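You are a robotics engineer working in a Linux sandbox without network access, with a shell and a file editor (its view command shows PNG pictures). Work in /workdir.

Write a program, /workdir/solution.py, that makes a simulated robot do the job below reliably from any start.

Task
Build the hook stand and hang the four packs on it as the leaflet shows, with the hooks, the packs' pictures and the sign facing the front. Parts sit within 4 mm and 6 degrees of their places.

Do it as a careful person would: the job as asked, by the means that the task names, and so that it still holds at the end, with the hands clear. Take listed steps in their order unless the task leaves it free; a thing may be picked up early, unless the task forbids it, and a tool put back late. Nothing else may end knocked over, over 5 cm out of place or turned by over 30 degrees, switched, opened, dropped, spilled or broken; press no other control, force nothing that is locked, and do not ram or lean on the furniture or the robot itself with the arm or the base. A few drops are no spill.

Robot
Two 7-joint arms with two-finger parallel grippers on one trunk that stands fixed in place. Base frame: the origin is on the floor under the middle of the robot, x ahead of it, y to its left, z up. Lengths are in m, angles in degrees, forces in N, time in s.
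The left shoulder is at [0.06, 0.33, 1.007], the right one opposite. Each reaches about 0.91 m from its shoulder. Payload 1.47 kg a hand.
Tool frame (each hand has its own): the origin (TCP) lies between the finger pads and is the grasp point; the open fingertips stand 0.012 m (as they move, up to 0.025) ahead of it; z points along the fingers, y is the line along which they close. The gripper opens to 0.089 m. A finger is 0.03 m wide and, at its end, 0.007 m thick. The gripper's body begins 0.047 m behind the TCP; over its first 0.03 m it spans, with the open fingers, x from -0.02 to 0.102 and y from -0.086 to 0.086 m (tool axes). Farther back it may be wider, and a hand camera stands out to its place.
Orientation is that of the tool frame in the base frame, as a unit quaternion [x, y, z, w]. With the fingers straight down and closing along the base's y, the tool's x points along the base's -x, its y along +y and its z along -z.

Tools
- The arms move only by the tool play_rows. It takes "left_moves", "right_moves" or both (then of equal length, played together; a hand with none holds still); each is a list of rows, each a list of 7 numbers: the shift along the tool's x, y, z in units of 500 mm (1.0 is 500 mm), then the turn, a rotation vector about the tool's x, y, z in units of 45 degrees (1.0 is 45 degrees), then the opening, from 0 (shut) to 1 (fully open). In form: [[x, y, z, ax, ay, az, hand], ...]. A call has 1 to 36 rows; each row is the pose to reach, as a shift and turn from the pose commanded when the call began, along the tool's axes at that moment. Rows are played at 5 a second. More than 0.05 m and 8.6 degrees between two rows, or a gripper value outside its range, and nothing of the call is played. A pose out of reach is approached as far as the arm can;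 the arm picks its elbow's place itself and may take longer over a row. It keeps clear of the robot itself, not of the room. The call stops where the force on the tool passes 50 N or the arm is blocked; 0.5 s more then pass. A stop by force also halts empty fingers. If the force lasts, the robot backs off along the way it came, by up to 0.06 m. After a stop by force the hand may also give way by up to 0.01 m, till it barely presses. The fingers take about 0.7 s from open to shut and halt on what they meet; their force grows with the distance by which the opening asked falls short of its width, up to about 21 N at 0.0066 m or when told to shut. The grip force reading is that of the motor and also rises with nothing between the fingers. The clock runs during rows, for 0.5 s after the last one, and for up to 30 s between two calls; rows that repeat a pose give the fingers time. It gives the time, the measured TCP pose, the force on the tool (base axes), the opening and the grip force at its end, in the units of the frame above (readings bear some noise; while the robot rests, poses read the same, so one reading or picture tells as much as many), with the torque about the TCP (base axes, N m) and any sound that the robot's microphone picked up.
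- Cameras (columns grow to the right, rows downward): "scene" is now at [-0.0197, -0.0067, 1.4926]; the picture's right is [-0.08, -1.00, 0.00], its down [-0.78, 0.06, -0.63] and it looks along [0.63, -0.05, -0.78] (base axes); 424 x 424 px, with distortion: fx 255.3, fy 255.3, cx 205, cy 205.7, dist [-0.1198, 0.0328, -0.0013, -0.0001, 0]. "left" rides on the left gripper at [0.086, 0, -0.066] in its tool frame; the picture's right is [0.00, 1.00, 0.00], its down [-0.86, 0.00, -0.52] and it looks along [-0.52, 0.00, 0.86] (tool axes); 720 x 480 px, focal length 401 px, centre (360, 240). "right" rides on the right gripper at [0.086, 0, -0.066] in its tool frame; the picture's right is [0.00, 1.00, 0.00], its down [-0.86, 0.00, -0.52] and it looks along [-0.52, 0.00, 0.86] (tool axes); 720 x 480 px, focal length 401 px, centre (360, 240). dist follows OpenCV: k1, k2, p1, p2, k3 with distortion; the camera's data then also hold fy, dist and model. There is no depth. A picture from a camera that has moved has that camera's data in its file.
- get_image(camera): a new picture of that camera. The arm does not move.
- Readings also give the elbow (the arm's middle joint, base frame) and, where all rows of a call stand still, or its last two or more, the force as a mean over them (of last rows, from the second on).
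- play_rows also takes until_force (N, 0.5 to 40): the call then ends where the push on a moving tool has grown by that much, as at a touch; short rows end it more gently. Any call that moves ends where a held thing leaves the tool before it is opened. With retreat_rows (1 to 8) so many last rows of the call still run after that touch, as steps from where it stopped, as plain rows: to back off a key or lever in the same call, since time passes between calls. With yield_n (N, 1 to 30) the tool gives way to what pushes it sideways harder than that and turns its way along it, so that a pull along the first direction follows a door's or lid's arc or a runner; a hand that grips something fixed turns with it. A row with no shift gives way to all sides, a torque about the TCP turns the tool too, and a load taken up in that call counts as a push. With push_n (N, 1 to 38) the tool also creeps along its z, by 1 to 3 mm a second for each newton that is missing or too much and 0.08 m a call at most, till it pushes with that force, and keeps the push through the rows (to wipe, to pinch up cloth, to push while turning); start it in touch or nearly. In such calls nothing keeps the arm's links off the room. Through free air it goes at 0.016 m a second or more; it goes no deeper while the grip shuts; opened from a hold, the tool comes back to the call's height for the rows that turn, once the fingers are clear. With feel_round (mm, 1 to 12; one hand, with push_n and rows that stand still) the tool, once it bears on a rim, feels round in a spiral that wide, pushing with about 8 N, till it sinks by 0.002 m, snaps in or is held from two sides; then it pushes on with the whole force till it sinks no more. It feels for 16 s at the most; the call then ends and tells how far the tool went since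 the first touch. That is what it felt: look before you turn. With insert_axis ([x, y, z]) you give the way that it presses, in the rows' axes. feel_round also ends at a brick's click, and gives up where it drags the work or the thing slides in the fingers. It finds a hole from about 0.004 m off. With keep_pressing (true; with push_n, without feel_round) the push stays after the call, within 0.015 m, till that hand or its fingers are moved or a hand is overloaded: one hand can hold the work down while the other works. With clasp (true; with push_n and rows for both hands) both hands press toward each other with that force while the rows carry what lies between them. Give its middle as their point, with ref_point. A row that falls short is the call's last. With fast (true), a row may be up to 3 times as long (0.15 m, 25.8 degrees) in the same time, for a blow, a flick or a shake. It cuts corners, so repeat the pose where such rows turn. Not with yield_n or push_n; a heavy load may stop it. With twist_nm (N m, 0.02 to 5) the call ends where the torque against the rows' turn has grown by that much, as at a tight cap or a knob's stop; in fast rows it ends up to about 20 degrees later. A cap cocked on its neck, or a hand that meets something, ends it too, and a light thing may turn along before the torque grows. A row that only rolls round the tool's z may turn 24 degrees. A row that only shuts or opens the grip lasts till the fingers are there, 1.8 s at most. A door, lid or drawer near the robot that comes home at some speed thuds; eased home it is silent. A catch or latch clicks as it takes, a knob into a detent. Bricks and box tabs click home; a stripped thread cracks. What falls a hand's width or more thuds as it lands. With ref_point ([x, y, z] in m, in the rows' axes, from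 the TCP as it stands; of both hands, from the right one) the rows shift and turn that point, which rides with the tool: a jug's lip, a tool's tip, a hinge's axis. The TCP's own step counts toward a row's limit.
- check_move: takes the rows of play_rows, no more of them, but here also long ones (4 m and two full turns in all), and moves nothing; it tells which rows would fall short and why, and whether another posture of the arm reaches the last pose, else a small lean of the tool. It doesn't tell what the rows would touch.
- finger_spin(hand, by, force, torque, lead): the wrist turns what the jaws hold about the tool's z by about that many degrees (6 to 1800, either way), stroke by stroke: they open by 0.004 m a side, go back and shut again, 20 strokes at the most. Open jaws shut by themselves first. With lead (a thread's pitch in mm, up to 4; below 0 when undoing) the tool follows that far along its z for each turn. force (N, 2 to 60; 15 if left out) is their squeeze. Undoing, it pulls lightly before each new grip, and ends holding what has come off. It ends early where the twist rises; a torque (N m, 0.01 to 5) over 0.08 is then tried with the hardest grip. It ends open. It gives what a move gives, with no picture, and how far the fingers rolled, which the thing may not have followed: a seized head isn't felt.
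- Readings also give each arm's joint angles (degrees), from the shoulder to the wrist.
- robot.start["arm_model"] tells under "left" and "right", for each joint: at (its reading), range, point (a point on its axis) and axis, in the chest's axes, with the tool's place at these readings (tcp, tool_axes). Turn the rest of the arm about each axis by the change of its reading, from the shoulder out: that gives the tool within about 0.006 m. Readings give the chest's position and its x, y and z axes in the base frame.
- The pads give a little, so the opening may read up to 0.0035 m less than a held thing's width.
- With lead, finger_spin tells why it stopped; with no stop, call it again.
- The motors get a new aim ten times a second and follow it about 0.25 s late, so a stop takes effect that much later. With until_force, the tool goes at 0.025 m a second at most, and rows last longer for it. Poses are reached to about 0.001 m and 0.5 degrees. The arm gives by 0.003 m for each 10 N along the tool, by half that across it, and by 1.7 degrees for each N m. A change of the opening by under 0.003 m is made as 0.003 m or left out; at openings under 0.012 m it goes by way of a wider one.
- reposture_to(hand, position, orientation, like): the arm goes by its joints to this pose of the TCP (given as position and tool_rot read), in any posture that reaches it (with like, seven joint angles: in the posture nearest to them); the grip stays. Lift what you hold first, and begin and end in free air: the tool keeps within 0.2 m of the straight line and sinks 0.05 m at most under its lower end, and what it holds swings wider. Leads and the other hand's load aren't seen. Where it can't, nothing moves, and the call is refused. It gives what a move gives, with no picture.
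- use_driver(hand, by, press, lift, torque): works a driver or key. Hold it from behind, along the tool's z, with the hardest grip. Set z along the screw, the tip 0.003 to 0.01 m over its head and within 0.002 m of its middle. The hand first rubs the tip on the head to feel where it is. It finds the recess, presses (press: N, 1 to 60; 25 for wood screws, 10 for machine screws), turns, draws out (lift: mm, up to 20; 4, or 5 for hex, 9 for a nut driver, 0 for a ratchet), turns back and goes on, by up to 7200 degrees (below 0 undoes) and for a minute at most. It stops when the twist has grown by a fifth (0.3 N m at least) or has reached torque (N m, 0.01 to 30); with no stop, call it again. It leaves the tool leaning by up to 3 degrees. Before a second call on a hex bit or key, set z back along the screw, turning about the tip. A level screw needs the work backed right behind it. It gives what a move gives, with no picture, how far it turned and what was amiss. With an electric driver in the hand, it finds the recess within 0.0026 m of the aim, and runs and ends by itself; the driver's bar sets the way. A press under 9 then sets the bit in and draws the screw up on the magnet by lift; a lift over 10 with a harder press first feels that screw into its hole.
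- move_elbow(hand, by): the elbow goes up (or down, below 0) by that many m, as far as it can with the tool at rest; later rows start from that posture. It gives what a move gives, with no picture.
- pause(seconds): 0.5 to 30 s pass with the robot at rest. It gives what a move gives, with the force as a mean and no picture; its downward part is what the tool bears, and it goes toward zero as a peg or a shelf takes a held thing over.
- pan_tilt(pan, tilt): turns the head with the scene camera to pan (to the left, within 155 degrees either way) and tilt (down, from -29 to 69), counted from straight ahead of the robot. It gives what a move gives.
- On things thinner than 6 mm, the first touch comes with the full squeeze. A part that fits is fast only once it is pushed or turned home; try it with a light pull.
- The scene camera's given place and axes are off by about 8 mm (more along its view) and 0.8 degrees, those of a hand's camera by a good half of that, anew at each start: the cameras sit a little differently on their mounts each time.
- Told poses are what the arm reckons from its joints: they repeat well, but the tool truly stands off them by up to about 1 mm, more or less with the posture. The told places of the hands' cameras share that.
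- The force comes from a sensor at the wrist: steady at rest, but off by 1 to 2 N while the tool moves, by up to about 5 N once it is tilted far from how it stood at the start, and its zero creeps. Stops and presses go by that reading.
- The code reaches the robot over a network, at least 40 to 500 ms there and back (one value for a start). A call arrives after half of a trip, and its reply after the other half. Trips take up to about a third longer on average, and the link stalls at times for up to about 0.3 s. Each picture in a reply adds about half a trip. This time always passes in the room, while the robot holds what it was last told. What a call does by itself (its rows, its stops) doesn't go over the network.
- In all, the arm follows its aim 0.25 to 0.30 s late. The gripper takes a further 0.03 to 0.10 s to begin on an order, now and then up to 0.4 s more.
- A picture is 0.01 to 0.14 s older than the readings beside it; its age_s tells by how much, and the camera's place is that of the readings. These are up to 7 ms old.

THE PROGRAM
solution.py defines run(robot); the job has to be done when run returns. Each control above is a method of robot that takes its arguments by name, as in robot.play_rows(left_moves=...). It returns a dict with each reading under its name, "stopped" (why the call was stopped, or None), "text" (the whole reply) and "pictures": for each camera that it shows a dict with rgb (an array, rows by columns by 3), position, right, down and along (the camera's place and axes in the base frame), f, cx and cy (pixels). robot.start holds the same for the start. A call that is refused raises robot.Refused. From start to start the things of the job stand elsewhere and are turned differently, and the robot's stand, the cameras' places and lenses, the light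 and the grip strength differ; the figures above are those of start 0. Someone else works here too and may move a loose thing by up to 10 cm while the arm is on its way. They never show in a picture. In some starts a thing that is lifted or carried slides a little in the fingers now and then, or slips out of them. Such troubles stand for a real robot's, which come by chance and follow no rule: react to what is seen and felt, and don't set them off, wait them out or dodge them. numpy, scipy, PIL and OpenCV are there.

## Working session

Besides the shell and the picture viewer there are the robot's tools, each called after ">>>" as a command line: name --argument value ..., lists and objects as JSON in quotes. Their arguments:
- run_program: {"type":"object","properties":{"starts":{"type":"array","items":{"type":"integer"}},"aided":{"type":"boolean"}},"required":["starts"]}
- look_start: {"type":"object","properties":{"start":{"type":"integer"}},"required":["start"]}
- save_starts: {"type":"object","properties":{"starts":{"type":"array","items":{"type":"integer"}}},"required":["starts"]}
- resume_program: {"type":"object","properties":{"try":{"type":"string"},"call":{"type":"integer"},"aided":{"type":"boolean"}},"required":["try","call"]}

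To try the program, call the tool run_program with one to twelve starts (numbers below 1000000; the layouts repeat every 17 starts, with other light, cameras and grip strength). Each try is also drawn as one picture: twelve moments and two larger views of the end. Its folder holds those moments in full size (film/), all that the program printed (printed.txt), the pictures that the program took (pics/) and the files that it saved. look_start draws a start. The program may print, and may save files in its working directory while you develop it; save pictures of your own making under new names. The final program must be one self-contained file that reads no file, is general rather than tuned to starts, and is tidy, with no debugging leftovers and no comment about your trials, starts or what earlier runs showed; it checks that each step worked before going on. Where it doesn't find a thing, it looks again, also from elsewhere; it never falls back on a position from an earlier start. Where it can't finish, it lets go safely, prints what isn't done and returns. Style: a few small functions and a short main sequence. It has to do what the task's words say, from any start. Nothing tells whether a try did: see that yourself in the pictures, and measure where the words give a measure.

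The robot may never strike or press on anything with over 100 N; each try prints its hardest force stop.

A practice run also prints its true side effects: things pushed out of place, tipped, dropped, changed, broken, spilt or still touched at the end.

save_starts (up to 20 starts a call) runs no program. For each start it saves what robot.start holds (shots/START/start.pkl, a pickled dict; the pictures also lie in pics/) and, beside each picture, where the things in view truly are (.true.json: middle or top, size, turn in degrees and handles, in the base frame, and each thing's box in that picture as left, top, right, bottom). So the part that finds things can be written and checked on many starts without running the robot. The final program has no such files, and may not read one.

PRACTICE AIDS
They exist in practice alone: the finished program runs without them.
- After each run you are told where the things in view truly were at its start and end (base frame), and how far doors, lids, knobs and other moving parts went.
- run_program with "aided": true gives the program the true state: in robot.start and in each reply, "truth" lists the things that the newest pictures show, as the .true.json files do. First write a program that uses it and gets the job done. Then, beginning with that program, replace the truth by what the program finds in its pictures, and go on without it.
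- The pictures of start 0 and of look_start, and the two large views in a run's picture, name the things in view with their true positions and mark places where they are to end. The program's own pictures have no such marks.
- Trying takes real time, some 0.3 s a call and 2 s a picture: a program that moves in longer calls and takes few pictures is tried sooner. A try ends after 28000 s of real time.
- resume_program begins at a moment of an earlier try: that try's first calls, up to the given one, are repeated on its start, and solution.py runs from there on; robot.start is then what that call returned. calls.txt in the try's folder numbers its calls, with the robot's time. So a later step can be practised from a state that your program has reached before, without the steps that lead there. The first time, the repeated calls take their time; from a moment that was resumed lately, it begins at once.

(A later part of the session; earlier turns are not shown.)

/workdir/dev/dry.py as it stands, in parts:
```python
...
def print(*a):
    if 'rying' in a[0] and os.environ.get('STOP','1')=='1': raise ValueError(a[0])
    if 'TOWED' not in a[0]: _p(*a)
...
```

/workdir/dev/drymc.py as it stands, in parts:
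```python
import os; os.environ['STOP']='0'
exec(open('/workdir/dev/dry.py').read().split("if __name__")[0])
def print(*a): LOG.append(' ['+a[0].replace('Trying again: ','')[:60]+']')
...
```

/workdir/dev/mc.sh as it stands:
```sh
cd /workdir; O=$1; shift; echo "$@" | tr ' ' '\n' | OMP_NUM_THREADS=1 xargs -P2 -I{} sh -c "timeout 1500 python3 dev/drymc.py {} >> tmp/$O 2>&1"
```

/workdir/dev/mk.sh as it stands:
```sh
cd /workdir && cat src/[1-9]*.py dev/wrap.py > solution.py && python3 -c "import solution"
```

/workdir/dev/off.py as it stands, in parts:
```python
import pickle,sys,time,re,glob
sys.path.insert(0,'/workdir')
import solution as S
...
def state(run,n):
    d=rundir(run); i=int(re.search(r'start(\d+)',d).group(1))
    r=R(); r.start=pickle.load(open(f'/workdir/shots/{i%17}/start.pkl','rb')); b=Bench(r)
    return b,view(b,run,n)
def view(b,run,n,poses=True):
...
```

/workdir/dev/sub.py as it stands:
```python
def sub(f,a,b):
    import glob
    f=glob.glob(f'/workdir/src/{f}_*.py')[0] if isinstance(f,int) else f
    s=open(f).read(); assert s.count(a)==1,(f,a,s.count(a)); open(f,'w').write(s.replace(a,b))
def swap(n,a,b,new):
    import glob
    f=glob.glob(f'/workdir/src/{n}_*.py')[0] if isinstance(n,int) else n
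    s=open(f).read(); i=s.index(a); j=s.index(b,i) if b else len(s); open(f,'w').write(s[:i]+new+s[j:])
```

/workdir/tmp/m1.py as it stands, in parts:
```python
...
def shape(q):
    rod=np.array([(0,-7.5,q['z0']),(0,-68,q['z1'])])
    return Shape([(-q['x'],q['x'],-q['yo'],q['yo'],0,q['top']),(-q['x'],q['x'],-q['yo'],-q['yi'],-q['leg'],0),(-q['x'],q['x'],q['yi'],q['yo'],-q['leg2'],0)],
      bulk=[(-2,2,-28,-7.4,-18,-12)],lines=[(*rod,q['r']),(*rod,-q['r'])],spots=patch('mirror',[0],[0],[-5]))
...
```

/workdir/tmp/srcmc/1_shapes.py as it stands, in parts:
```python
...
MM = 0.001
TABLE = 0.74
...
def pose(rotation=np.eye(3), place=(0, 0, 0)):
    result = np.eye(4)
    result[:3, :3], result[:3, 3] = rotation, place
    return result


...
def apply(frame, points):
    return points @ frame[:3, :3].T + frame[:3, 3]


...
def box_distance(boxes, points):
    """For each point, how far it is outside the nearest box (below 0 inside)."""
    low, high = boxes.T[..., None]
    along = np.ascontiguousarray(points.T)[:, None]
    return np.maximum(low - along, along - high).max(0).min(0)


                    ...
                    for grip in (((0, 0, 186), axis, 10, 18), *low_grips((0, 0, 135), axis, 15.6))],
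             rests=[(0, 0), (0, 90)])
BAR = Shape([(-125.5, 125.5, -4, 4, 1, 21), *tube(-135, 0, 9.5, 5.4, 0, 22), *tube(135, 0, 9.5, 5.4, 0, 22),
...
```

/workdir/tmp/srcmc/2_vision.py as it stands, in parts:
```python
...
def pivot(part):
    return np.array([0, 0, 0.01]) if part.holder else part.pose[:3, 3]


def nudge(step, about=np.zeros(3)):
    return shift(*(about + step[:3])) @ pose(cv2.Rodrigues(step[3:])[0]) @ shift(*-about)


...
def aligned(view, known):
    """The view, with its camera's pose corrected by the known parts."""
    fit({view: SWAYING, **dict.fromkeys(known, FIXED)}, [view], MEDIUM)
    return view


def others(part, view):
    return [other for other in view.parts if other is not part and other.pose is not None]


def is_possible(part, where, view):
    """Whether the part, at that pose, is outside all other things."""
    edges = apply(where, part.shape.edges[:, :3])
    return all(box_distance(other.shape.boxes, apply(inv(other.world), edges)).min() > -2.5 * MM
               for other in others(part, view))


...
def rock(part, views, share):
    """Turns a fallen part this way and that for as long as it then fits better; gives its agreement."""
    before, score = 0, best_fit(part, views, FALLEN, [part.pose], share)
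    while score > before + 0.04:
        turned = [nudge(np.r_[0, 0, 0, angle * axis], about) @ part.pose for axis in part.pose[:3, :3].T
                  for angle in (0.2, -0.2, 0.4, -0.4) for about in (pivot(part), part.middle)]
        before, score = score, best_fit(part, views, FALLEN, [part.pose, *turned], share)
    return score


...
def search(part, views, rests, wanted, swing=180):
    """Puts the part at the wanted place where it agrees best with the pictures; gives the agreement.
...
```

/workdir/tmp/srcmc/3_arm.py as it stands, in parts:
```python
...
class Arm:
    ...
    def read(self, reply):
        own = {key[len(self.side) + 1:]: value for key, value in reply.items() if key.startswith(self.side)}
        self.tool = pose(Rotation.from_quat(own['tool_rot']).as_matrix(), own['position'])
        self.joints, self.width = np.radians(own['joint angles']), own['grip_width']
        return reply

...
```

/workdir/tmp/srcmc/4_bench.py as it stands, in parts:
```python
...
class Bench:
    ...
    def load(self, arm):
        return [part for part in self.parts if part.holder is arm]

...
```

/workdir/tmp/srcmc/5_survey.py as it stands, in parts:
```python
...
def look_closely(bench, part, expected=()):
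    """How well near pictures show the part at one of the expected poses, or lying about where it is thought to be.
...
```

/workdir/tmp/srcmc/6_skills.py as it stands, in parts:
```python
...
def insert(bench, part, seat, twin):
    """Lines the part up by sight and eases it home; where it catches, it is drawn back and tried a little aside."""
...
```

```bash
cd /workdir && sh dev/mk.sh && cp solution.py tmp/devmod/solution.py && cp tmp/solution_v11_final.py solution.py && sed -i "s#sys.path.insert(0,'/workdir')#sys.path.insert(0,'/workdir/tmp/devmod')#" dev/off.py && cat > dev/mkdev.sh <<'E'
cd /workdir && cat src/[1-9]*.py dev/wrap.py > tmp/devmod/solution.py
E
sed -n 98,125p runs/050_start126/printed.txt | cut -c1-150; python3 dev/ov.py 050_start126/ 170 175 189 192 2>&1 | tail -1; cat dev/ov.py
```

```text
  v246 best post 1 1 0.70 [ 552.8 -102.5  846.8] err [ -35.2 -239.5   -2.2] yaw -0.7 tilt 3.2/0 cpu 72
  v252 best post 1 2 0.19 [ 551.  -106.9  846. ] err [159.  164.1  86. ] yaw 15.8 tilt 4.5/98 cpu 72
  v249 best post 1 2 0.57 [ 480.8 -216.   751.1] err [88.8 55.  -8.9] yaw -3.9 tilt 88.3/98 cpu 74
  v252 best post 1 2 0.52 [ 481.1 -216.8  750.8] err [89.1 54.2 -9.2] yaw -4.2 tilt 88.3/98 cpu 74
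  v252 best post 1 2 0.53 [ 480.5 -217.1  750.2] err [88.5 53.9 -9.8] yaw -4.5 tilt 88.2/98 cpu 74
  v246 best post 1 1 0.51 [ 403.9 -261.   760.8] err [11.9 10.   0.8] yaw 11.2 tilt 92.0/98 cpu 77
  v258 best post 1 2 0.00 [ 403.9 -261.   760.8] err [11.9 10.   0.8] yaw 11.2 tilt 92.0/98 cpu 77
  v255 best post 1 2 0.53 [ 397.7 -272.2  756.2] err [ 5.7 -1.2 -3.8] yaw 9.2 tilt 94.1/98 cpu 79
  v258 best post 1 2 0.55 [ 396.4 -271.3  753.6] err [ 4.4 -0.3 -6.4] yaw 9.1 tilt 95.4/98 cpu 79
  v258 best post 1 2 0.55 [ 396.3 -271.2  753.5] err [ 4.3 -0.2 -6.5] yaw 8.9 tilt 95.3/98 cpu 79
  v270 best post 1 4 0.58 [ 393.3 -270.   755.9] err [ 1.3  1.  -4.1] yaw 11.5 tilt 96.0/98 cpu 80
  v270 best post 1 4 0.85 [ 391.8 -270.1  759.7] err [-0.2  0.9 -0.3] yaw 12.4 tilt 98.2/98 cpu 81
  v270 best post 1 4 0.86 [ 391.8 -270.1  759.9] err [-0.2  0.9 -0.1] yaw 12.4 tilt 98.3/98 cpu 82
  #270 located, moved [  51.1   -9.5 -174.6][74.7 75.1 70.6] err [-0.2  0.9 -0.1] yaw 12.4 tilt 98.3/98
#270 PLAN post 1 right w 16 at [  0.  17. 135.] tilt -8 cam [-0. -0.  1.] cost 0.7 cpu 82
  v274 fit post 1 moved [ 0.4  0.  -0.1][ 0.   0.1 -0. ] agree 0.74 err [ 0.4  0.9 -0.1] yaw 12.5 tilt 98.3/98 
  #276 play_rows right {'until_force': 5} f [-0.7 -0.5  0.5] w 30.0 T [ 4. -8. -3.]  
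  #278 play_rows right {'until_force': 10} f [-0.7  0.2 -0.4] w 15.9 T [-8. -7. -5.]  
  v284 fit base moved [0. 0. 0.][-0.  0. -0.] agree 0.00 err [0.4 0.4 0. ] yaw -0.1 tilt 0.1/0 UNSEEN
  v284 best post 1 2 0.84 [ 508.9 -121.5  916.4] err [-0.1  0.5  0.4] yaw 0.8 tilt 0.3/0 cpu 83
  v284 best post 1 2 0.83 [ 508.9 -121.5  916.4] err [-0.1  0.5  0.4] yaw 0.8 tilt 0.3/0 cpu 84
  v284 track post 1* moved [0.1 0.8 0.1][ 0.2 -0.   0. ] agree 0.84 err [-0.1  0.5  0.4] yaw 0.8 tilt 0.3/0  [-0.1  0.1  0.1][-0.1 -0.1  0. ]
  #288 play_rows right {'until_force': 8} f [-2.6 -1.  -1.1] w 15.9 T [-1. -3. 26.]  
  v290 fit base moved [0. 0. 0.][-0.  0. -0.] agree 0.00 err [0.4 0.4 0. ] yaw -0.1 tilt 0.1/0 UNSEEN
  v290 track post 1* moved [ 0.2 -0.4 -0.2][ 0.1 -0.1  0. ] agree 0.86 err [ 0.1 -0.2  0.8] yaw 0.8 tilt 0.4/0  [-0.  0.  0.][-0.1 -0.1  0. ]
  #293 play_rows right {'until_force': 8} f [-2.7 -1.2 -1.8] w 15.9 T [ -5. -14.  30.]  
  #294 play_rows right {'until_force': 5} f [-2.9 -1.7  0.1] w 15.9 T [-4. -4. 35.] stopped in row 16 (right hand): the force on the tool changed by a
  v296 fit base moved [ 0. -0.  0.][-0.  0. -0.] agree 0.00 err [0.4 0.4 0. ] yaw -0.1 tilt 0.1/0 UNSEEN

import cv2,sys,glob,numpy as np,os
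# usage: run n[:cx,cy] ...   (crop centre in 720x480 upright coords -> 2x crop)
if os.path.exists('/workdir/tmp/a.png'): os.remove('/workdir/tmp/a.png')
d=glob.glob(f'/workdir/runs/{sys.argv[1]}*')[0]; T=[]
for a in sys.argv[2:]:
    n,*c=a.split(':'); im=cv2.imread(f'{d}/ov{int(n):03d}.jpg')
    if c: x,y=[int(v)*2 for v in c[0].split(',')]; im=cv2.copyMakeBorder(im,200,200,300,300,0)[y:y+400,x:x+600]
    else: im=cv2.resize(im,(600,400),interpolation=cv2.INTER_AREA)
    im=im.copy(); cv2.putText(im,n,(5,390),0,.6,(0,0,255),2); T.append(im)
w=min(len(T),2 if len(T)<=4 else 3)
while len(T)%w: T.append(T[0]*0)
cv2.imwrite('/workdir/tmp/a.png',np.vstack([np.hstack(T[i:i+w]) for i in range(0,len(T),w)]))
```

View /workdir/tmp/a.png

```text
The path /workdir/tmp/a.png does not exist. Please provide a valid path.
```

```bash
cd /workdir && python3 dev/ov.py 050_start126 170 175 189 192; wc -l tmp/mc2; grep '\[\|FAIL\|CRASH\|UNREACH\|NOSIDE' tmp/mc2 | cut -c1-420
```

```text
46 tmp/mc2
```

View /workdir/tmp/a.png

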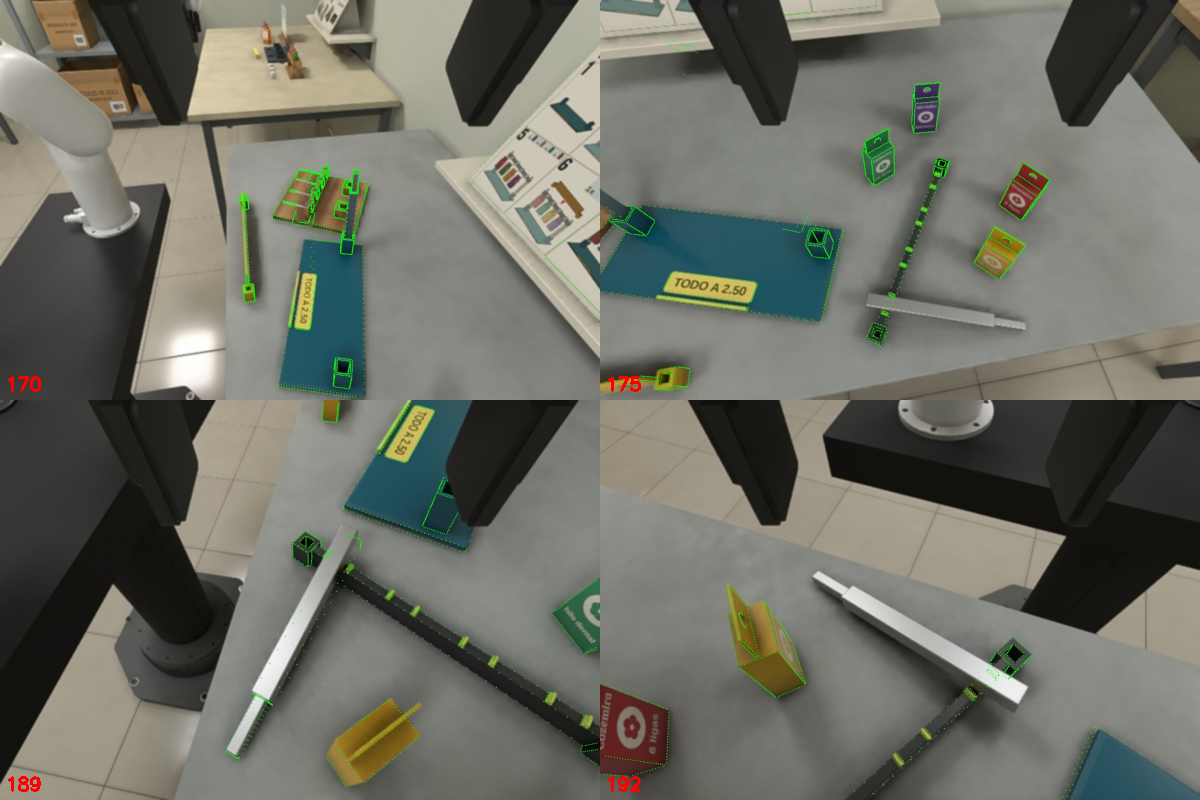

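```bash
cd /workdir && cat > dev/lc_cases.py <<'E'
import glob,re,pickle,os,numpy as np
N=dict(cross='cross bar',sign='offer sign',red='hair tie pack',green='dental floss pack',yellow='plaster pack',purple='lip balm pack',post='stand post',hook='display hook')
C=[]; seen=set()
for d in sorted(glob.glob('/workdir/runs/0[3-9]*')):
    if not glob.glob(d+'/v*.pkl'): continue
    V=sorted(int(f.split('/v')[-1][:-4]) for f in glob.glob(d+'/v*.pkl')); cur=None; done=set()
    for l in open(d+'/printed.txt'):
        m=re.match(r'#\d+ LOCATE (.*)',l)
        if m: cur=m.group(1); first=True; continue
        if 'located' in l or 'PLAN' in l: cur=None
        m=re.match(r'  v(\d+) best (.*) 2 (\S+) \[',l)
        if not(m and cur and cur==m.group(2) and cur.split()[0] in N): continue
        n=int(m.group(1))
        if n in done or n not in V: continue
        p=V[V.index(n)-1]; done|={n,p}; f,first=first,False
        D=pickle.load(open(f'{d}/v{n:03d}.pkl','rb')); P={a[0]:a for a in D['parts']}; T=P[cur][1]
        if not D['truth'] or T[2,3]>.87: continue
        c=[t for t in D['truth'] if t['name']==N[cur.split()[0]] and t['centre'][2]<.8 and (t['tilt']>8 or t['centre'][2]<.775) and np.linalg.norm(np.array(t['centre'][:2])-T[:2,3])<(.07 if 'hook' in cur else .16)]
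        key=(d,cur,tuple(np.rint(T[:3,3]*50)))
        if key in seen: continue
        seen.add(key); C.append((os.path.basename(d),cur,p,n,f,c[0] if c else None))
pickle.dump(C,open('/workdir/tmp/lc.pkl','wb'))
import collections; print(collections.Counter((c[1].split()[-1] if 'pack' in c[1] else c[1].split()[0],bool(c[5])) for c in C))
E
python3 dev/lc_cases.py
cat > dev/lc.py <<'E'
import sys; sys.path.insert(0,'/workdir/dev')
from off import *
S.print=lambda *a,**k:None
C=pickle.load(open('/workdir/tmp/lc.pkl','rb')); k,m=map(int,sys.argv[1:3]); pat=sys.argv[3]
C=[c for c in C if re.search(pat,'%s %s %s %d'%(c[0],c[1],'pos' if c[5] else 'neg',c[3]))]
for run,name,p,n,first,t in C[k::m]:
    b,v=state(run+'/',n); part=[q for q in b.parts if q.name==name][0]; V=[view(b,run+'/',p,False),v]
    for w in V: aligned(w,[o for o in others(part,w) if not o.holder])
    S.close_views=lambda b,p,count=2: V if count==2 else []
    t0=time.time(); s=look_closely(b,part); e=norm(part.middle-t['centre'])*1000 if t else -1
    print(run,name.replace(' ','_'),n,'pos' if t else 'neg','%.2f'%s,'%.0f'%e,'tilt %.0f/%s'%(np.degrees(np.arccos(min(part.pose[2,2],1))),t and t['tilt']),'%.0fs'%(time.time()-t0),flush=True)
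E
wc -l tmp/mc2
```

```text
Counter({('hook', False): 296, ('hook', True): 79, ('post', False): 28, ('post', True): 25, ('cross', True): 24, ('pack', True): 17, ('pack', False): 12, ('sign', True): 7, ('sign', False): 7})
47 tmp/mc2
```

```bash
cd /workdir && pkill -f dev/mc.sh; pkill xargs; pkill -f drymc; grep -c ' ok ' tmp/mc2; python3 - <<'E'
import pickle,random
C=pickle.load(open('/workdir/tmp/lc.pkl','rb')); random.seed(0)
C=[c for c in C if c[5] or 'hook' not in c[1] or random.random()<.15]; pickle.dump(C,open('/workdir/tmp/lc.pkl','wb')); print(len(C))
E
cat > dev/lc.sh <<'E'
cd /workdir; sh dev/mkdev.sh; for k in 0 1; do OMP_NUM_THREADS=1 python3 dev/lc.py $k 2 "$2" > tmp/$1.$k 2>&1 & done; wait; cat tmp/$1.0 tmp/$1.1 | sort > tmp/$1
E
sh dev/lc.sh lcA '.'; wc -l tmp/lcA
```

```text
47
238
238 tmp/lcA
```

```bash
cd /workdir && cat > dev/lcs.py <<'E'
import sys,collections,re
def load(f): return {tuple(l.split()[:3]):l.split()[3:] for l in open('/workdir/tmp/'+f) if l[0]=='0'}
def cls(v):
    s,e=float(v[1]),float(v[2]); right=v[0]=='pos' and e<8
    return ('right' if right else 'wrong' if v[0]=='pos' else 'neg')+('_sure' if s>=.6 else '_seen' if s>.45 else '_no')
R=[load(f) for f in sys.argv[1:]]
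for D in R:
    K=collections.defaultdict(collections.Counter)
    for k,v in D.items(): K[re.search('hook|post|bar|pack|sign',k[1]).group()][cls(v)]+=1
    for k in sorted(K): print(k,dict(sorted(K[k].items())))
    print('secs',sum(int(v[-1][:-1]) for v in D.values()))
for k,v in R[-1].items():
    c=cls(v)
    if (len(R)==1 and c not in('right_sure','neg_no') and not('hook' in k[1] and c in('wrong_no','right_seen'))) or (len(R)>1 and c!=cls(R[0][k])): print(*k,*(R[0][k][1:3] if len(R)>1 else ()),'->',*v[:5])
E
python3 dev/lcs.py lcA
```

```text
bar {'right_no': 1, 'right_seen': 4, 'right_sure': 17, 'wrong_no': 2}
hook {'neg_no': 38, 'neg_seen': 1, 'right_seen': 7, 'right_sure': 65, 'wrong_no': 6, 'wrong_seen': 1}
pack {'neg_no': 6, 'neg_sure': 6, 'right_seen': 1, 'right_sure': 13, 'wrong_no': 3}
post {'neg_no': 27, 'neg_sure': 1, 'right_no': 1, 'right_seen': 5, 'right_sure': 7, 'wrong_no': 12}
sign {'neg_no': 6, 'neg_sure': 1, 'right_sure': 7}
secs 376
031_start1 post_1 157 -> pos 0.01 204 tilt 3/90
031_start1 post_1 166 -> pos 0.44 2 tilt 90/90
031_start2 hook_3 1464 -> neg 0.59 -1 tilt 3/None
031_start6 cross_bar 114 -> pos 0.44 1 tilt 140/144
031_start6 cross_bar 144 -> pos 0.18 132 tilt 90/144
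031_start9 post_1 64 -> pos 0.05 235 tilt 2/95
033_start1 post_1 206 -> pos 0.58 1 tilt 90/90
034_start13 cross_bar 158 -> pos 0.28 66 tilt 81/90
034_start13 cross_bar 192 -> pos 0.59 1 tilt 84/90
035_start6 cross_bar 119 -> pos 0.48 1 tilt 139/144
036_start0 red_pack 504 -> neg 0.84 -1 tilt 0/None
036_start0 yellow_pack 112 -> pos 0.03 167 tilt 2/90
036_start12 green_pack 166 -> neg 0.95 -1 tilt 0/None
036_start12 post_1 333 -> pos 0.55 0 tilt 90/90
036_start12 sign 74 -> neg 0.80 -1 tilt 77/None
036_start15 green_pack 570 -> pos 0.00 145 tilt 6/90
036_start15 post_2 206 -> pos 0.02 199 tilt 3/90
036_start15 post_2 222 -> pos 0.59 1 tilt 90/90
036_start15 purple_pack 660 -> neg 0.94 -1 tilt 0/None
036_start15 yellow_pack 515 -> neg 0.90 -1 tilt 0/None
036_start5 green_pack 522 -> neg 0.94 -1 tilt 0/None
036_start5 purple_pack 631 -> pos 0.00 150 tilt 5/90
036_start8 purple_pack 724 -> neg 0.83 -1 tilt 0/None
040_start10 cross_bar 321 -> pos 0.46 1 tilt 88/90
040_start10 cross_bar 68 -> pos 0.49 0 tilt 90/90
040_start10 post_1 135 -> pos -0.01 212 tilt 1/90
040_start2 post_1 195 -> pos 0.03 201 tilt 1/102
040_start2 post_1 204 -> pos 0.21 161 tilt 4/102
040_start2 post_1 210 -> pos 0.36 9 tilt 96/102
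040_start2 post_1 216 -> pos 0.19 57 tilt 91/102
040_start4 hook_1 1022 -> pos 0.52 8 tilt 88/90
040_start4 post_1 187 -> pos 0.06 224 tilt 3/90
040_start4 post_1 198 -> pos 0.29 64 tilt 89/90
040_start7 post_1 206 -> neg 0.77 -1 tilt 0/None
042_start1 post_1 209 -> pos 0.49 2 tilt 91/90
042_start1 post_1 239 -> pos 0.55 1 tilt 91/90
050_start126 post_1 192 -> pos 0.43 22 tilt 86/98
050_start126 post_1 258 -> pos 0.38 8 tilt 95/98
050_start126 purple_pack 611 -> pos 0.59 1 tilt 90/90
```

```bash
cd /workdir && cat > tmp/e.py <<'E'
exec(open('dev/sub.py').read())
sub(2, '''    """Whether the part, at that pose, is outside all other things."""
    edges = apply(where, part.shape.edges[:, :3])
    return all(box_distance(other.shape.boxes, apply(inv(other.world), edges)).min() > -2.5 * MM
               for other in others(part, view))
''', '''    """Whether the part, at that pose, is outside the table and all other things."""
    edges = apply(where, part.shape.edges[:, :3])
    return edges[:, 2].min() > TABLE - 7 * MM and all(
        box_distance(other.shape.boxes, apply(inv(other.world), edges)).min() > -2.5 * MM
        for other in others(part, view))
''')
sub(2, '''        turned = [nudge(np.r_[0, 0, 0, angle * axis], about) @ part.pose for axis in part.pose[:3, :3].T
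                  for angle in (0.2, -0.2, 0.4, -0.4) for about in (pivot(part), part.middle)]
''', '''        abouts = apply(part.pose, np.linspace(part.shape.skin.min(0), part.shape.skin.max(0), 3))
        turned = [nudge(np.r_[0, 0, 0, sense * angle * axis], about) @ part.pose
                  for angle, sense, axis, about in product((0.1, 0.2, 0.4), (1, -1), part.pose[:3, :3].T, abouts)]
''')
sub(1, "             rests=[(0, 0), (0, 90)])", "             rests=[(0, 0), (0, 90)], leans=[(0, 81), (0, 99)])")
E
python3 tmp/e.py; sh dev/lc.sh lcB '.'; python3 dev/lcs.py lcA lcB; grep post tmp/lcB | awk '{print $4,$5,$6}' | sort | tr '\n' ';'
```

```text
bar {'right_no': 1, 'right_seen': 4, 'right_sure': 17, 'wrong_no': 2}
hook {'neg_no': 38, 'neg_seen': 1, 'right_seen': 7, 'right_sure': 65, 'wrong_no': 6, 'wrong_seen': 1}
pack {'neg_no': 6, 'neg_sure': 6, 'right_seen': 1, 'right_sure': 13, 'wrong_no': 3}
post {'neg_no': 27, 'neg_sure': 1, 'right_no': 1, 'right_seen': 5, 'right_sure': 7, 'wrong_no': 12}
sign {'neg_no': 6, 'neg_sure': 1, 'right_sure': 7}
secs 376
bar {'right_no': 1, 'right_seen': 3, 'right_sure': 18, 'wrong_no': 2}
hook {'neg_no': 38, 'neg_sure': 1, 'right_no': 1, 'right_seen': 4, 'right_sure': 67, 'wrong_no': 5, 'wrong_seen': 2}
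pack {'neg_no': 6, 'neg_sure': 6, 'right_seen': 1, 'right_sure': 13, 'wrong_no': 3}
post {'neg_no': 26, 'neg_seen': 1, 'neg_sure': 1, 'right_no': 1, 'right_seen': 4, 'right_sure': 13, 'wrong_no': 7}
sign {'neg_no': 6, 'neg_sure': 1, 'right_sure': 7}
secs 587
031_start13 hook_2 770 0.39 779 -> pos 0.50 778 tilt 89/90
031_start2 hook_3 1464 0.59 -1 -> neg 0.62 -1 tilt 3/None
031_start9 hook_4 1430 0.57 3 -> pos 0.64 1 tilt 90/90
031_start9 hook_4 807 0.53 1 -> pos 0.61 1 tilt 91/90
034_start13 cross_bar 192 0.59 1 -> pos 0.60 1 tilt 84/90
036_start12 post_1 333 0.55 0 -> pos 0.62 0 tilt 90/90
040_start14 hook_2 330 0.49 3 -> pos -0.17 2 tilt 13/90
040_start2 post_1 204 0.21 161 -> pos 0.68 1 tilt 102/102
040_start2 post_1 210 0.36 9 -> pos 0.70 1 tilt 102/102
040_start2 post_1 216 0.19 57 -> pos 0.66 1 tilt 102/102
040_start2 post_1 240 0.35 -1 -> neg 0.52 -1 tilt 82/None
050_start126 post_1 192 0.43 22 -> pos 0.69 1 tilt 99/98
050_start126 post_1 258 0.38 8 -> pos 0.76 2 tilt 98/98
neg 0.02 -1;neg 0.05 -1;neg 0.06 -1;neg 0.08 -1;neg 0.08 -1;neg 0.11 -1;neg 0.11 -1;neg 0.18 -1;neg 0.22 -1;neg 0.23 -1;neg 0.25 -1;neg 0.25 -1;neg 0.26 -1;neg 0.28 -1;neg 0.28 -1;neg 0.29 -1;neg 0.31 -1;neg 0.31 -1;neg 0.32 -1;neg 0.32 -1;neg 0.32 -1;neg 0.34 -1;neg 0.35 -1;neg 0.36 -1;neg 0.37 -1;neg 0.39 -1;neg 0.52 -1;neg 0.77 -1;pos -0.01 212;pos 0.01 204;pos 0.02 199;pos 0.03 201;pos 0.05 235;pos 0.06 224;pos 0.29 64;pos 0.44 1;pos 0.49 2;pos 0.55 1;pos 0.58 0;pos 0.59 1;pos 0.62 0;pos 0.63 1;pos 0.66 1;pos 0.68 1;pos 0.68 1;pos 0.68 2;pos 0.69 1;pos 0.69 1;pos 0.70 1;pos 0.70 1;pos 0.71 2;pos 0.74 1;pos 0.76 2;
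```

```bash
cd /workdir && wc -l src/*.py && cat src/5*.py
```

```text
  330 src/1_shapes.py
  312 src/2_vision.py
  160 src/3_arm.py
  222 src/4_bench.py
  214 src/5_survey.py
  333 src/6_skills.py
  207 src/7_stand.py
 1778 total


# ---------------------------------------------------------------- finding the things

SEEN, SURE = 0.45, 0.6
LOOKOUTS = (((0.40, 0.22, 1.12), 10, 0), ((0.50, 0.04, 1.05), 90, 0),
            ((0.64, 0.12, 1.05), 180, -25), ((0.55, 0.25, 1.05), -90, 0))


def look_round(bench, arm, aside=0.0):
    """Pictures from above all things, on the arm's side of the table."""
    views = []
    for (x, y, z), yaw, pitch in LOOKOUTS:
        bench.travel(arm, aimed((x, (y + aside) * arm.outward, z), yaw * arm.outward, pitch))
        views.append(arm.look(bench.parts))
    return views


def find_upright(part, views, together=True):
    """Searches the pictures for a thing that stands on the table, those with most of its colour first."""
    best = 0, None
    for view in sorted(views, key=lambda view: -view.colours[int(part.shape.spots[0, 6])].sum()):
        others = [other for other in views if together and other is not view]
        score = search(part, [*others, view], [shift(z=TABLE)], around((0.62, 0), (0.35, 0.75)))
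        best = max(best, (score, part.pose), key=lambda found: found[0])
        if score > SURE:
            break
    part.pose = best[1]
    return best[0] > SEEN


def sight_pads(arm, views):
    """Finds how the camera sits on the hand from where it sees the pads; gives the slack for later fits."""
    pads, found = Part('pads', PADS, np.eye(4), arm), []
    slack = {pads: FIXED, arm: MOUNTED}
    for offset in product((0, 0.008, -0.008), repeat=3):
        arm.mount = arm.told_mount @ shift(*offset)
        fit(slack, views, FAR)
        unlikely = np.dot(apart(arm.mount, arm.told_mount), (3, 0.1))
        found.append((agreement(pads, views, len(views)) - unlikely, arm.mount))
    arm.mount = best_first(found)[0][1]
    return slack


def survey(bench):
    """Finds all things, and how each camera sits on its hand."""
    views, slack = [], {}
    for arm in bench.arms:
        views += look_round(bench, arm)
        arm.grey = np.median(views[-2].image[:300], axis=(0, 1))
        slack.update(sight_pads(arm, views[-4:]))
    for part in (bench.base, bench.board, bench.sign, bench.bar, *bench.packs):
        if not find_upright(part, views, part is not bench.base):
            views += [view for arm in bench.arms for view in look_round(bench, arm, 0.2)]
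            if not find_upright(part, views[-8:], False):
                raise Lost(f'the {part.name} is not to be seen')
        slack[part] = ON_TABLE
        fit(slack, views, FAR if part is bench.base else NEAR)
    fit({**slack, **dict.fromkeys(views, SWAYING)}, views, MEDIUM)
    for part in (bench.sign, *bench.packs):
        best_fit(part, views, UNMOVED, [part.pose, part.pose @ turn('z', 180)])
    stock = [shift(x, 0.06, 0.012) for x in (0.045, -0.045)] \
        + [shift(x, -0.015, 0.05) @ SAG for x in (0.072, 0.024, -0.024, -0.072)]
    for part, place in zip(bench.posts + bench.hooks, stock):
        part.pose, part.support = place, bench.board


def find_leaflet(bench, arm):
    for y in (-0.1, 0.1, -0.3):
        bench.travel(arm, aimed((0.52, y, 1.08), 5, 40))
        view = arm.look(bench.parts)
        if search(bench.leaflet, [view], [shift(z=TABLE) @ turn('z', -90)], around((0.95, y), (0.25, 0.4)), 12) > 0.5:
            return view
        bench.leaflet.pose = None
    raise Lost('the leaflet is not to be seen')


def read_leaflet(bench):
    """The packs from left to right, as the leaflet's view from above shows them."""
    arm, leaflet = bench.arms[1], bench.leaflet
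    first = find_leaflet(bench, arm)
    marks = MM * np.array([[on_leaflet(152.5 + 0.3 * seat + right, up)
                            for right, up in product(range(-7, 8), range(-92, -81))] for seat in SEATS])
    for distance in (0.3, 0.38):
        aim = apply(arm.mount, np.array([0, 0, distance]))
        bench.travel(arm, aimed(apply(leaflet.pose, marks.mean((0, 1))), 5, 35) @ shift(*-aim))
        view = arm.look(bench.parts)
        fit({leaflet: ON_TABLE}, [first, view], (12, 8, 5, 3))
        rows, columns, _ = view.lookup(apply(view.carrier(leaflet) @ leaflet.pose, marks))
        shares = np.array([view.colours[int(pack.shape.spots[0, 6]), rows, columns].mean(1) for pack in bench.packs])
        order = max(permutations(range(4)), key=lambda order: shares[order, range(4)].sum())
        if (shares[order, range(4)] > 0.05).sum() >= 3:
            return [bench.packs[k] for k in order]
    raise Trouble('the leaflet cannot be read')


def refit(part, views):
    """Brings the pose of a part at rest up to date; tells whether the pictures show it there.

    A larger correction has to be borne out by a good share of its edges.
    """
    before = part.pose
    tight, loose = (SEATED, SEATED) if part.support else (UNMOVED, FALLEN if part.holder else ON_TABLE)
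    best = 0, before
    for slack, radii, share, enough in (tight, NEAR, 0, SEEN), (loose, NEAR, 0.12, SURE), (loose, FAR, 0.12, SURE):
        if views and best[0] < 0.8:
            part.pose = before
            fit({part: slack}, views, radii)
            if (score := agreement(part, views, share)) > max(enough, best[0] + 0.1):
                best = score, part.pose
    part.pose = best[1]
    return best[0] > 0


def slips(part, directions):
    """Poses of a held part: as it was gripped, slid on between the pads in one of the directions, or turned."""
    slides = [shift(*way * direction @ part.holder.tool[:3, :3] * (1, 0, 1))
              for way, direction in product(np.arange(0, 0.03, 0.002), directions)]
    turns = [nudge(np.radians([0, 0, 0, 0, sense * angle, 0]), about)
             for angle, sense in product(np.arange(2, 15 + 500 * part.overhang, 2.5), (1, -1))
             for about in (pivot(part), apply(part.pose, part.shape.middle))]
    return [inv(part.grasp.tool), *(slides + turns) @ part.pose]


def track(part, views, directions):
    """Brings the pose of a held part up to date, taking a slip only on good evidence; tells whether it is seen."""
    before = part.pose
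    share = 0.8 * sum(len(view.model_edges(part, view.parts)[0]) for view in views) / len(part.shape.edges)
    best = best_fit(part, views, GRIPPED if views[0].arm is part.holder else SLID, [before]), part.pose
    if best[0] < 0.85:
        best = max(best, (best_fit(part, views, SLID, [before], share), part.pose), key=itemgetter(0))
    while best[0] < 0.85 and (score := best_fit(part, views, SLID, slips(part, directions), share)) > best[0] + 0.1:
        best = score, part.pose
    part.pose = best[1] if best[0] > SEEN else before
    return best[0] > SEEN


def close_views(bench, part, count=2):
    """Pictures of the part from different sides, as near as the camera gets."""
    views = chain.from_iterable(bench.look_about(bench.nearer(part.middle), part.middle, off + 0.6 * part.shape.size)
                                for off in (0.15, 0.25))
    return [aligned(view, [other for other in others(part, view) if not other.holder and other.support is not part])
            for view in islice(views, count)]


def check_perch(bench, hook, views):
    """Sees whether the hook has landed on a rib, with more pictures unless the given ones rule it out."""
    seated = hook.pose
    in_doubt = agreement(hook, views) < best_fit(hook, views, SEATED, seated @ PERCHES) + 0.05
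    hook.pose = seated
    if in_doubt:
        best_fit(hook, views + close_views(bench, hook), SEATED, [seated, *seated @ PERCHES])


def look_closely(bench, part, expected=()):
    """How well near pictures show the part at one of the expected poses, or lying about where it is thought to be.

    Bare metal has no colour to tell it from other things' edges, so it counts less where it is not expected.
    """
    views = close_views(bench, part)
    if not views:
        return 0
    near, lies = part.middle, part.shape.lies
    found = [(best_fit(part, views, FALLEN if len(lies) > 1 else ON_TABLE, expected or [part.pose], 0.5), part.pose)]
    if found[0][0] < 0.8 and near[2] < TABLE + 0.12:
        found.append((search(part, views[::-1], lies, around(near, 0.03 + part.shape.size / 2)), part.pose))
    score, part.pose = max(found, key=itemgetter(0))
    if len(lies) > 1 and not any(np.less(part.misfit(where), (0.008, 12)).all() for where in expected):
        if 0.3 < score < 0.8 and (score := rock(part, views, 0.66)) > 0.55:
            score = rock(part, close_views(bench, part, 4) or views, 1)
        score -= 0.17 * (part.shape in (POST, HOOK))
    for borne in bench.parts:
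        if borne.support is part and score > SEEN:
            refit(borne, views)
    return score


def wide_views(bench, near):
    """Pictures of the table round a place, each thrice over, and then of all of it."""
    arm = bench.nearer(near)
    for view in islice(bench.look_about(arm, np.array([*near[:2], TABLE]), 0.42, 0.8), 2):
        yield from [view] * 3
    for arm, aside in product((arm, bench.other(arm)), (0, 0.2)):
        yield from look_round(bench, arm, aside)


def locate(bench, part):
    """Finds the part again: about where it was or just below, else nearby, else anywhere on the table."""
    def untried(places):
        return bench.on_table(places, 0) & (sum(around(place, 0.05)(places) for place in tried[-3:]) == 0)

    before, support, near, tried = part.world, part.support, part.middle, []
    height = apply(before, part.shape.skin)[:, 2].min() - TABLE
    starts = [shift(z=-fall) @ before for fall in np.arange(0, np.clip(height, MM, 0.08), 0.003)]
    if support:
        starts += between(before @ inv(part.freed) @ before, part.freed, 0.003)
    if support and part.shape is HOOK:
        starts += list(before @ PERCHES)
    for arm in bench.arms:
        if not bench.load(arm):
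            bench.set_jaws(arm, OPEN)
    part.settle(before)
    best = look_closely(bench, part, starts), part.pose
    views, second_looks = wide_views(bench, near), 2
    while best[0] < SURE and second_looks and (view := next(views, None)):
        second_looks -= best[0] > SEEN
        if search(part, [view], part.shape.lies, untried) > 0.35:
            tried.append(apply(part.pose, part.shape.spots[0, :3]))
            if (score := look_closely(bench, part)) > max(best[0] + 0.05 * (best[0] > SEEN), SEEN):
                best = score, part.pose
    part.pose = best[1]
    if best[0] < SEEN:
        part.settle(before, support)
        raise Lost(f'the {part.name} is not to be seen')
```

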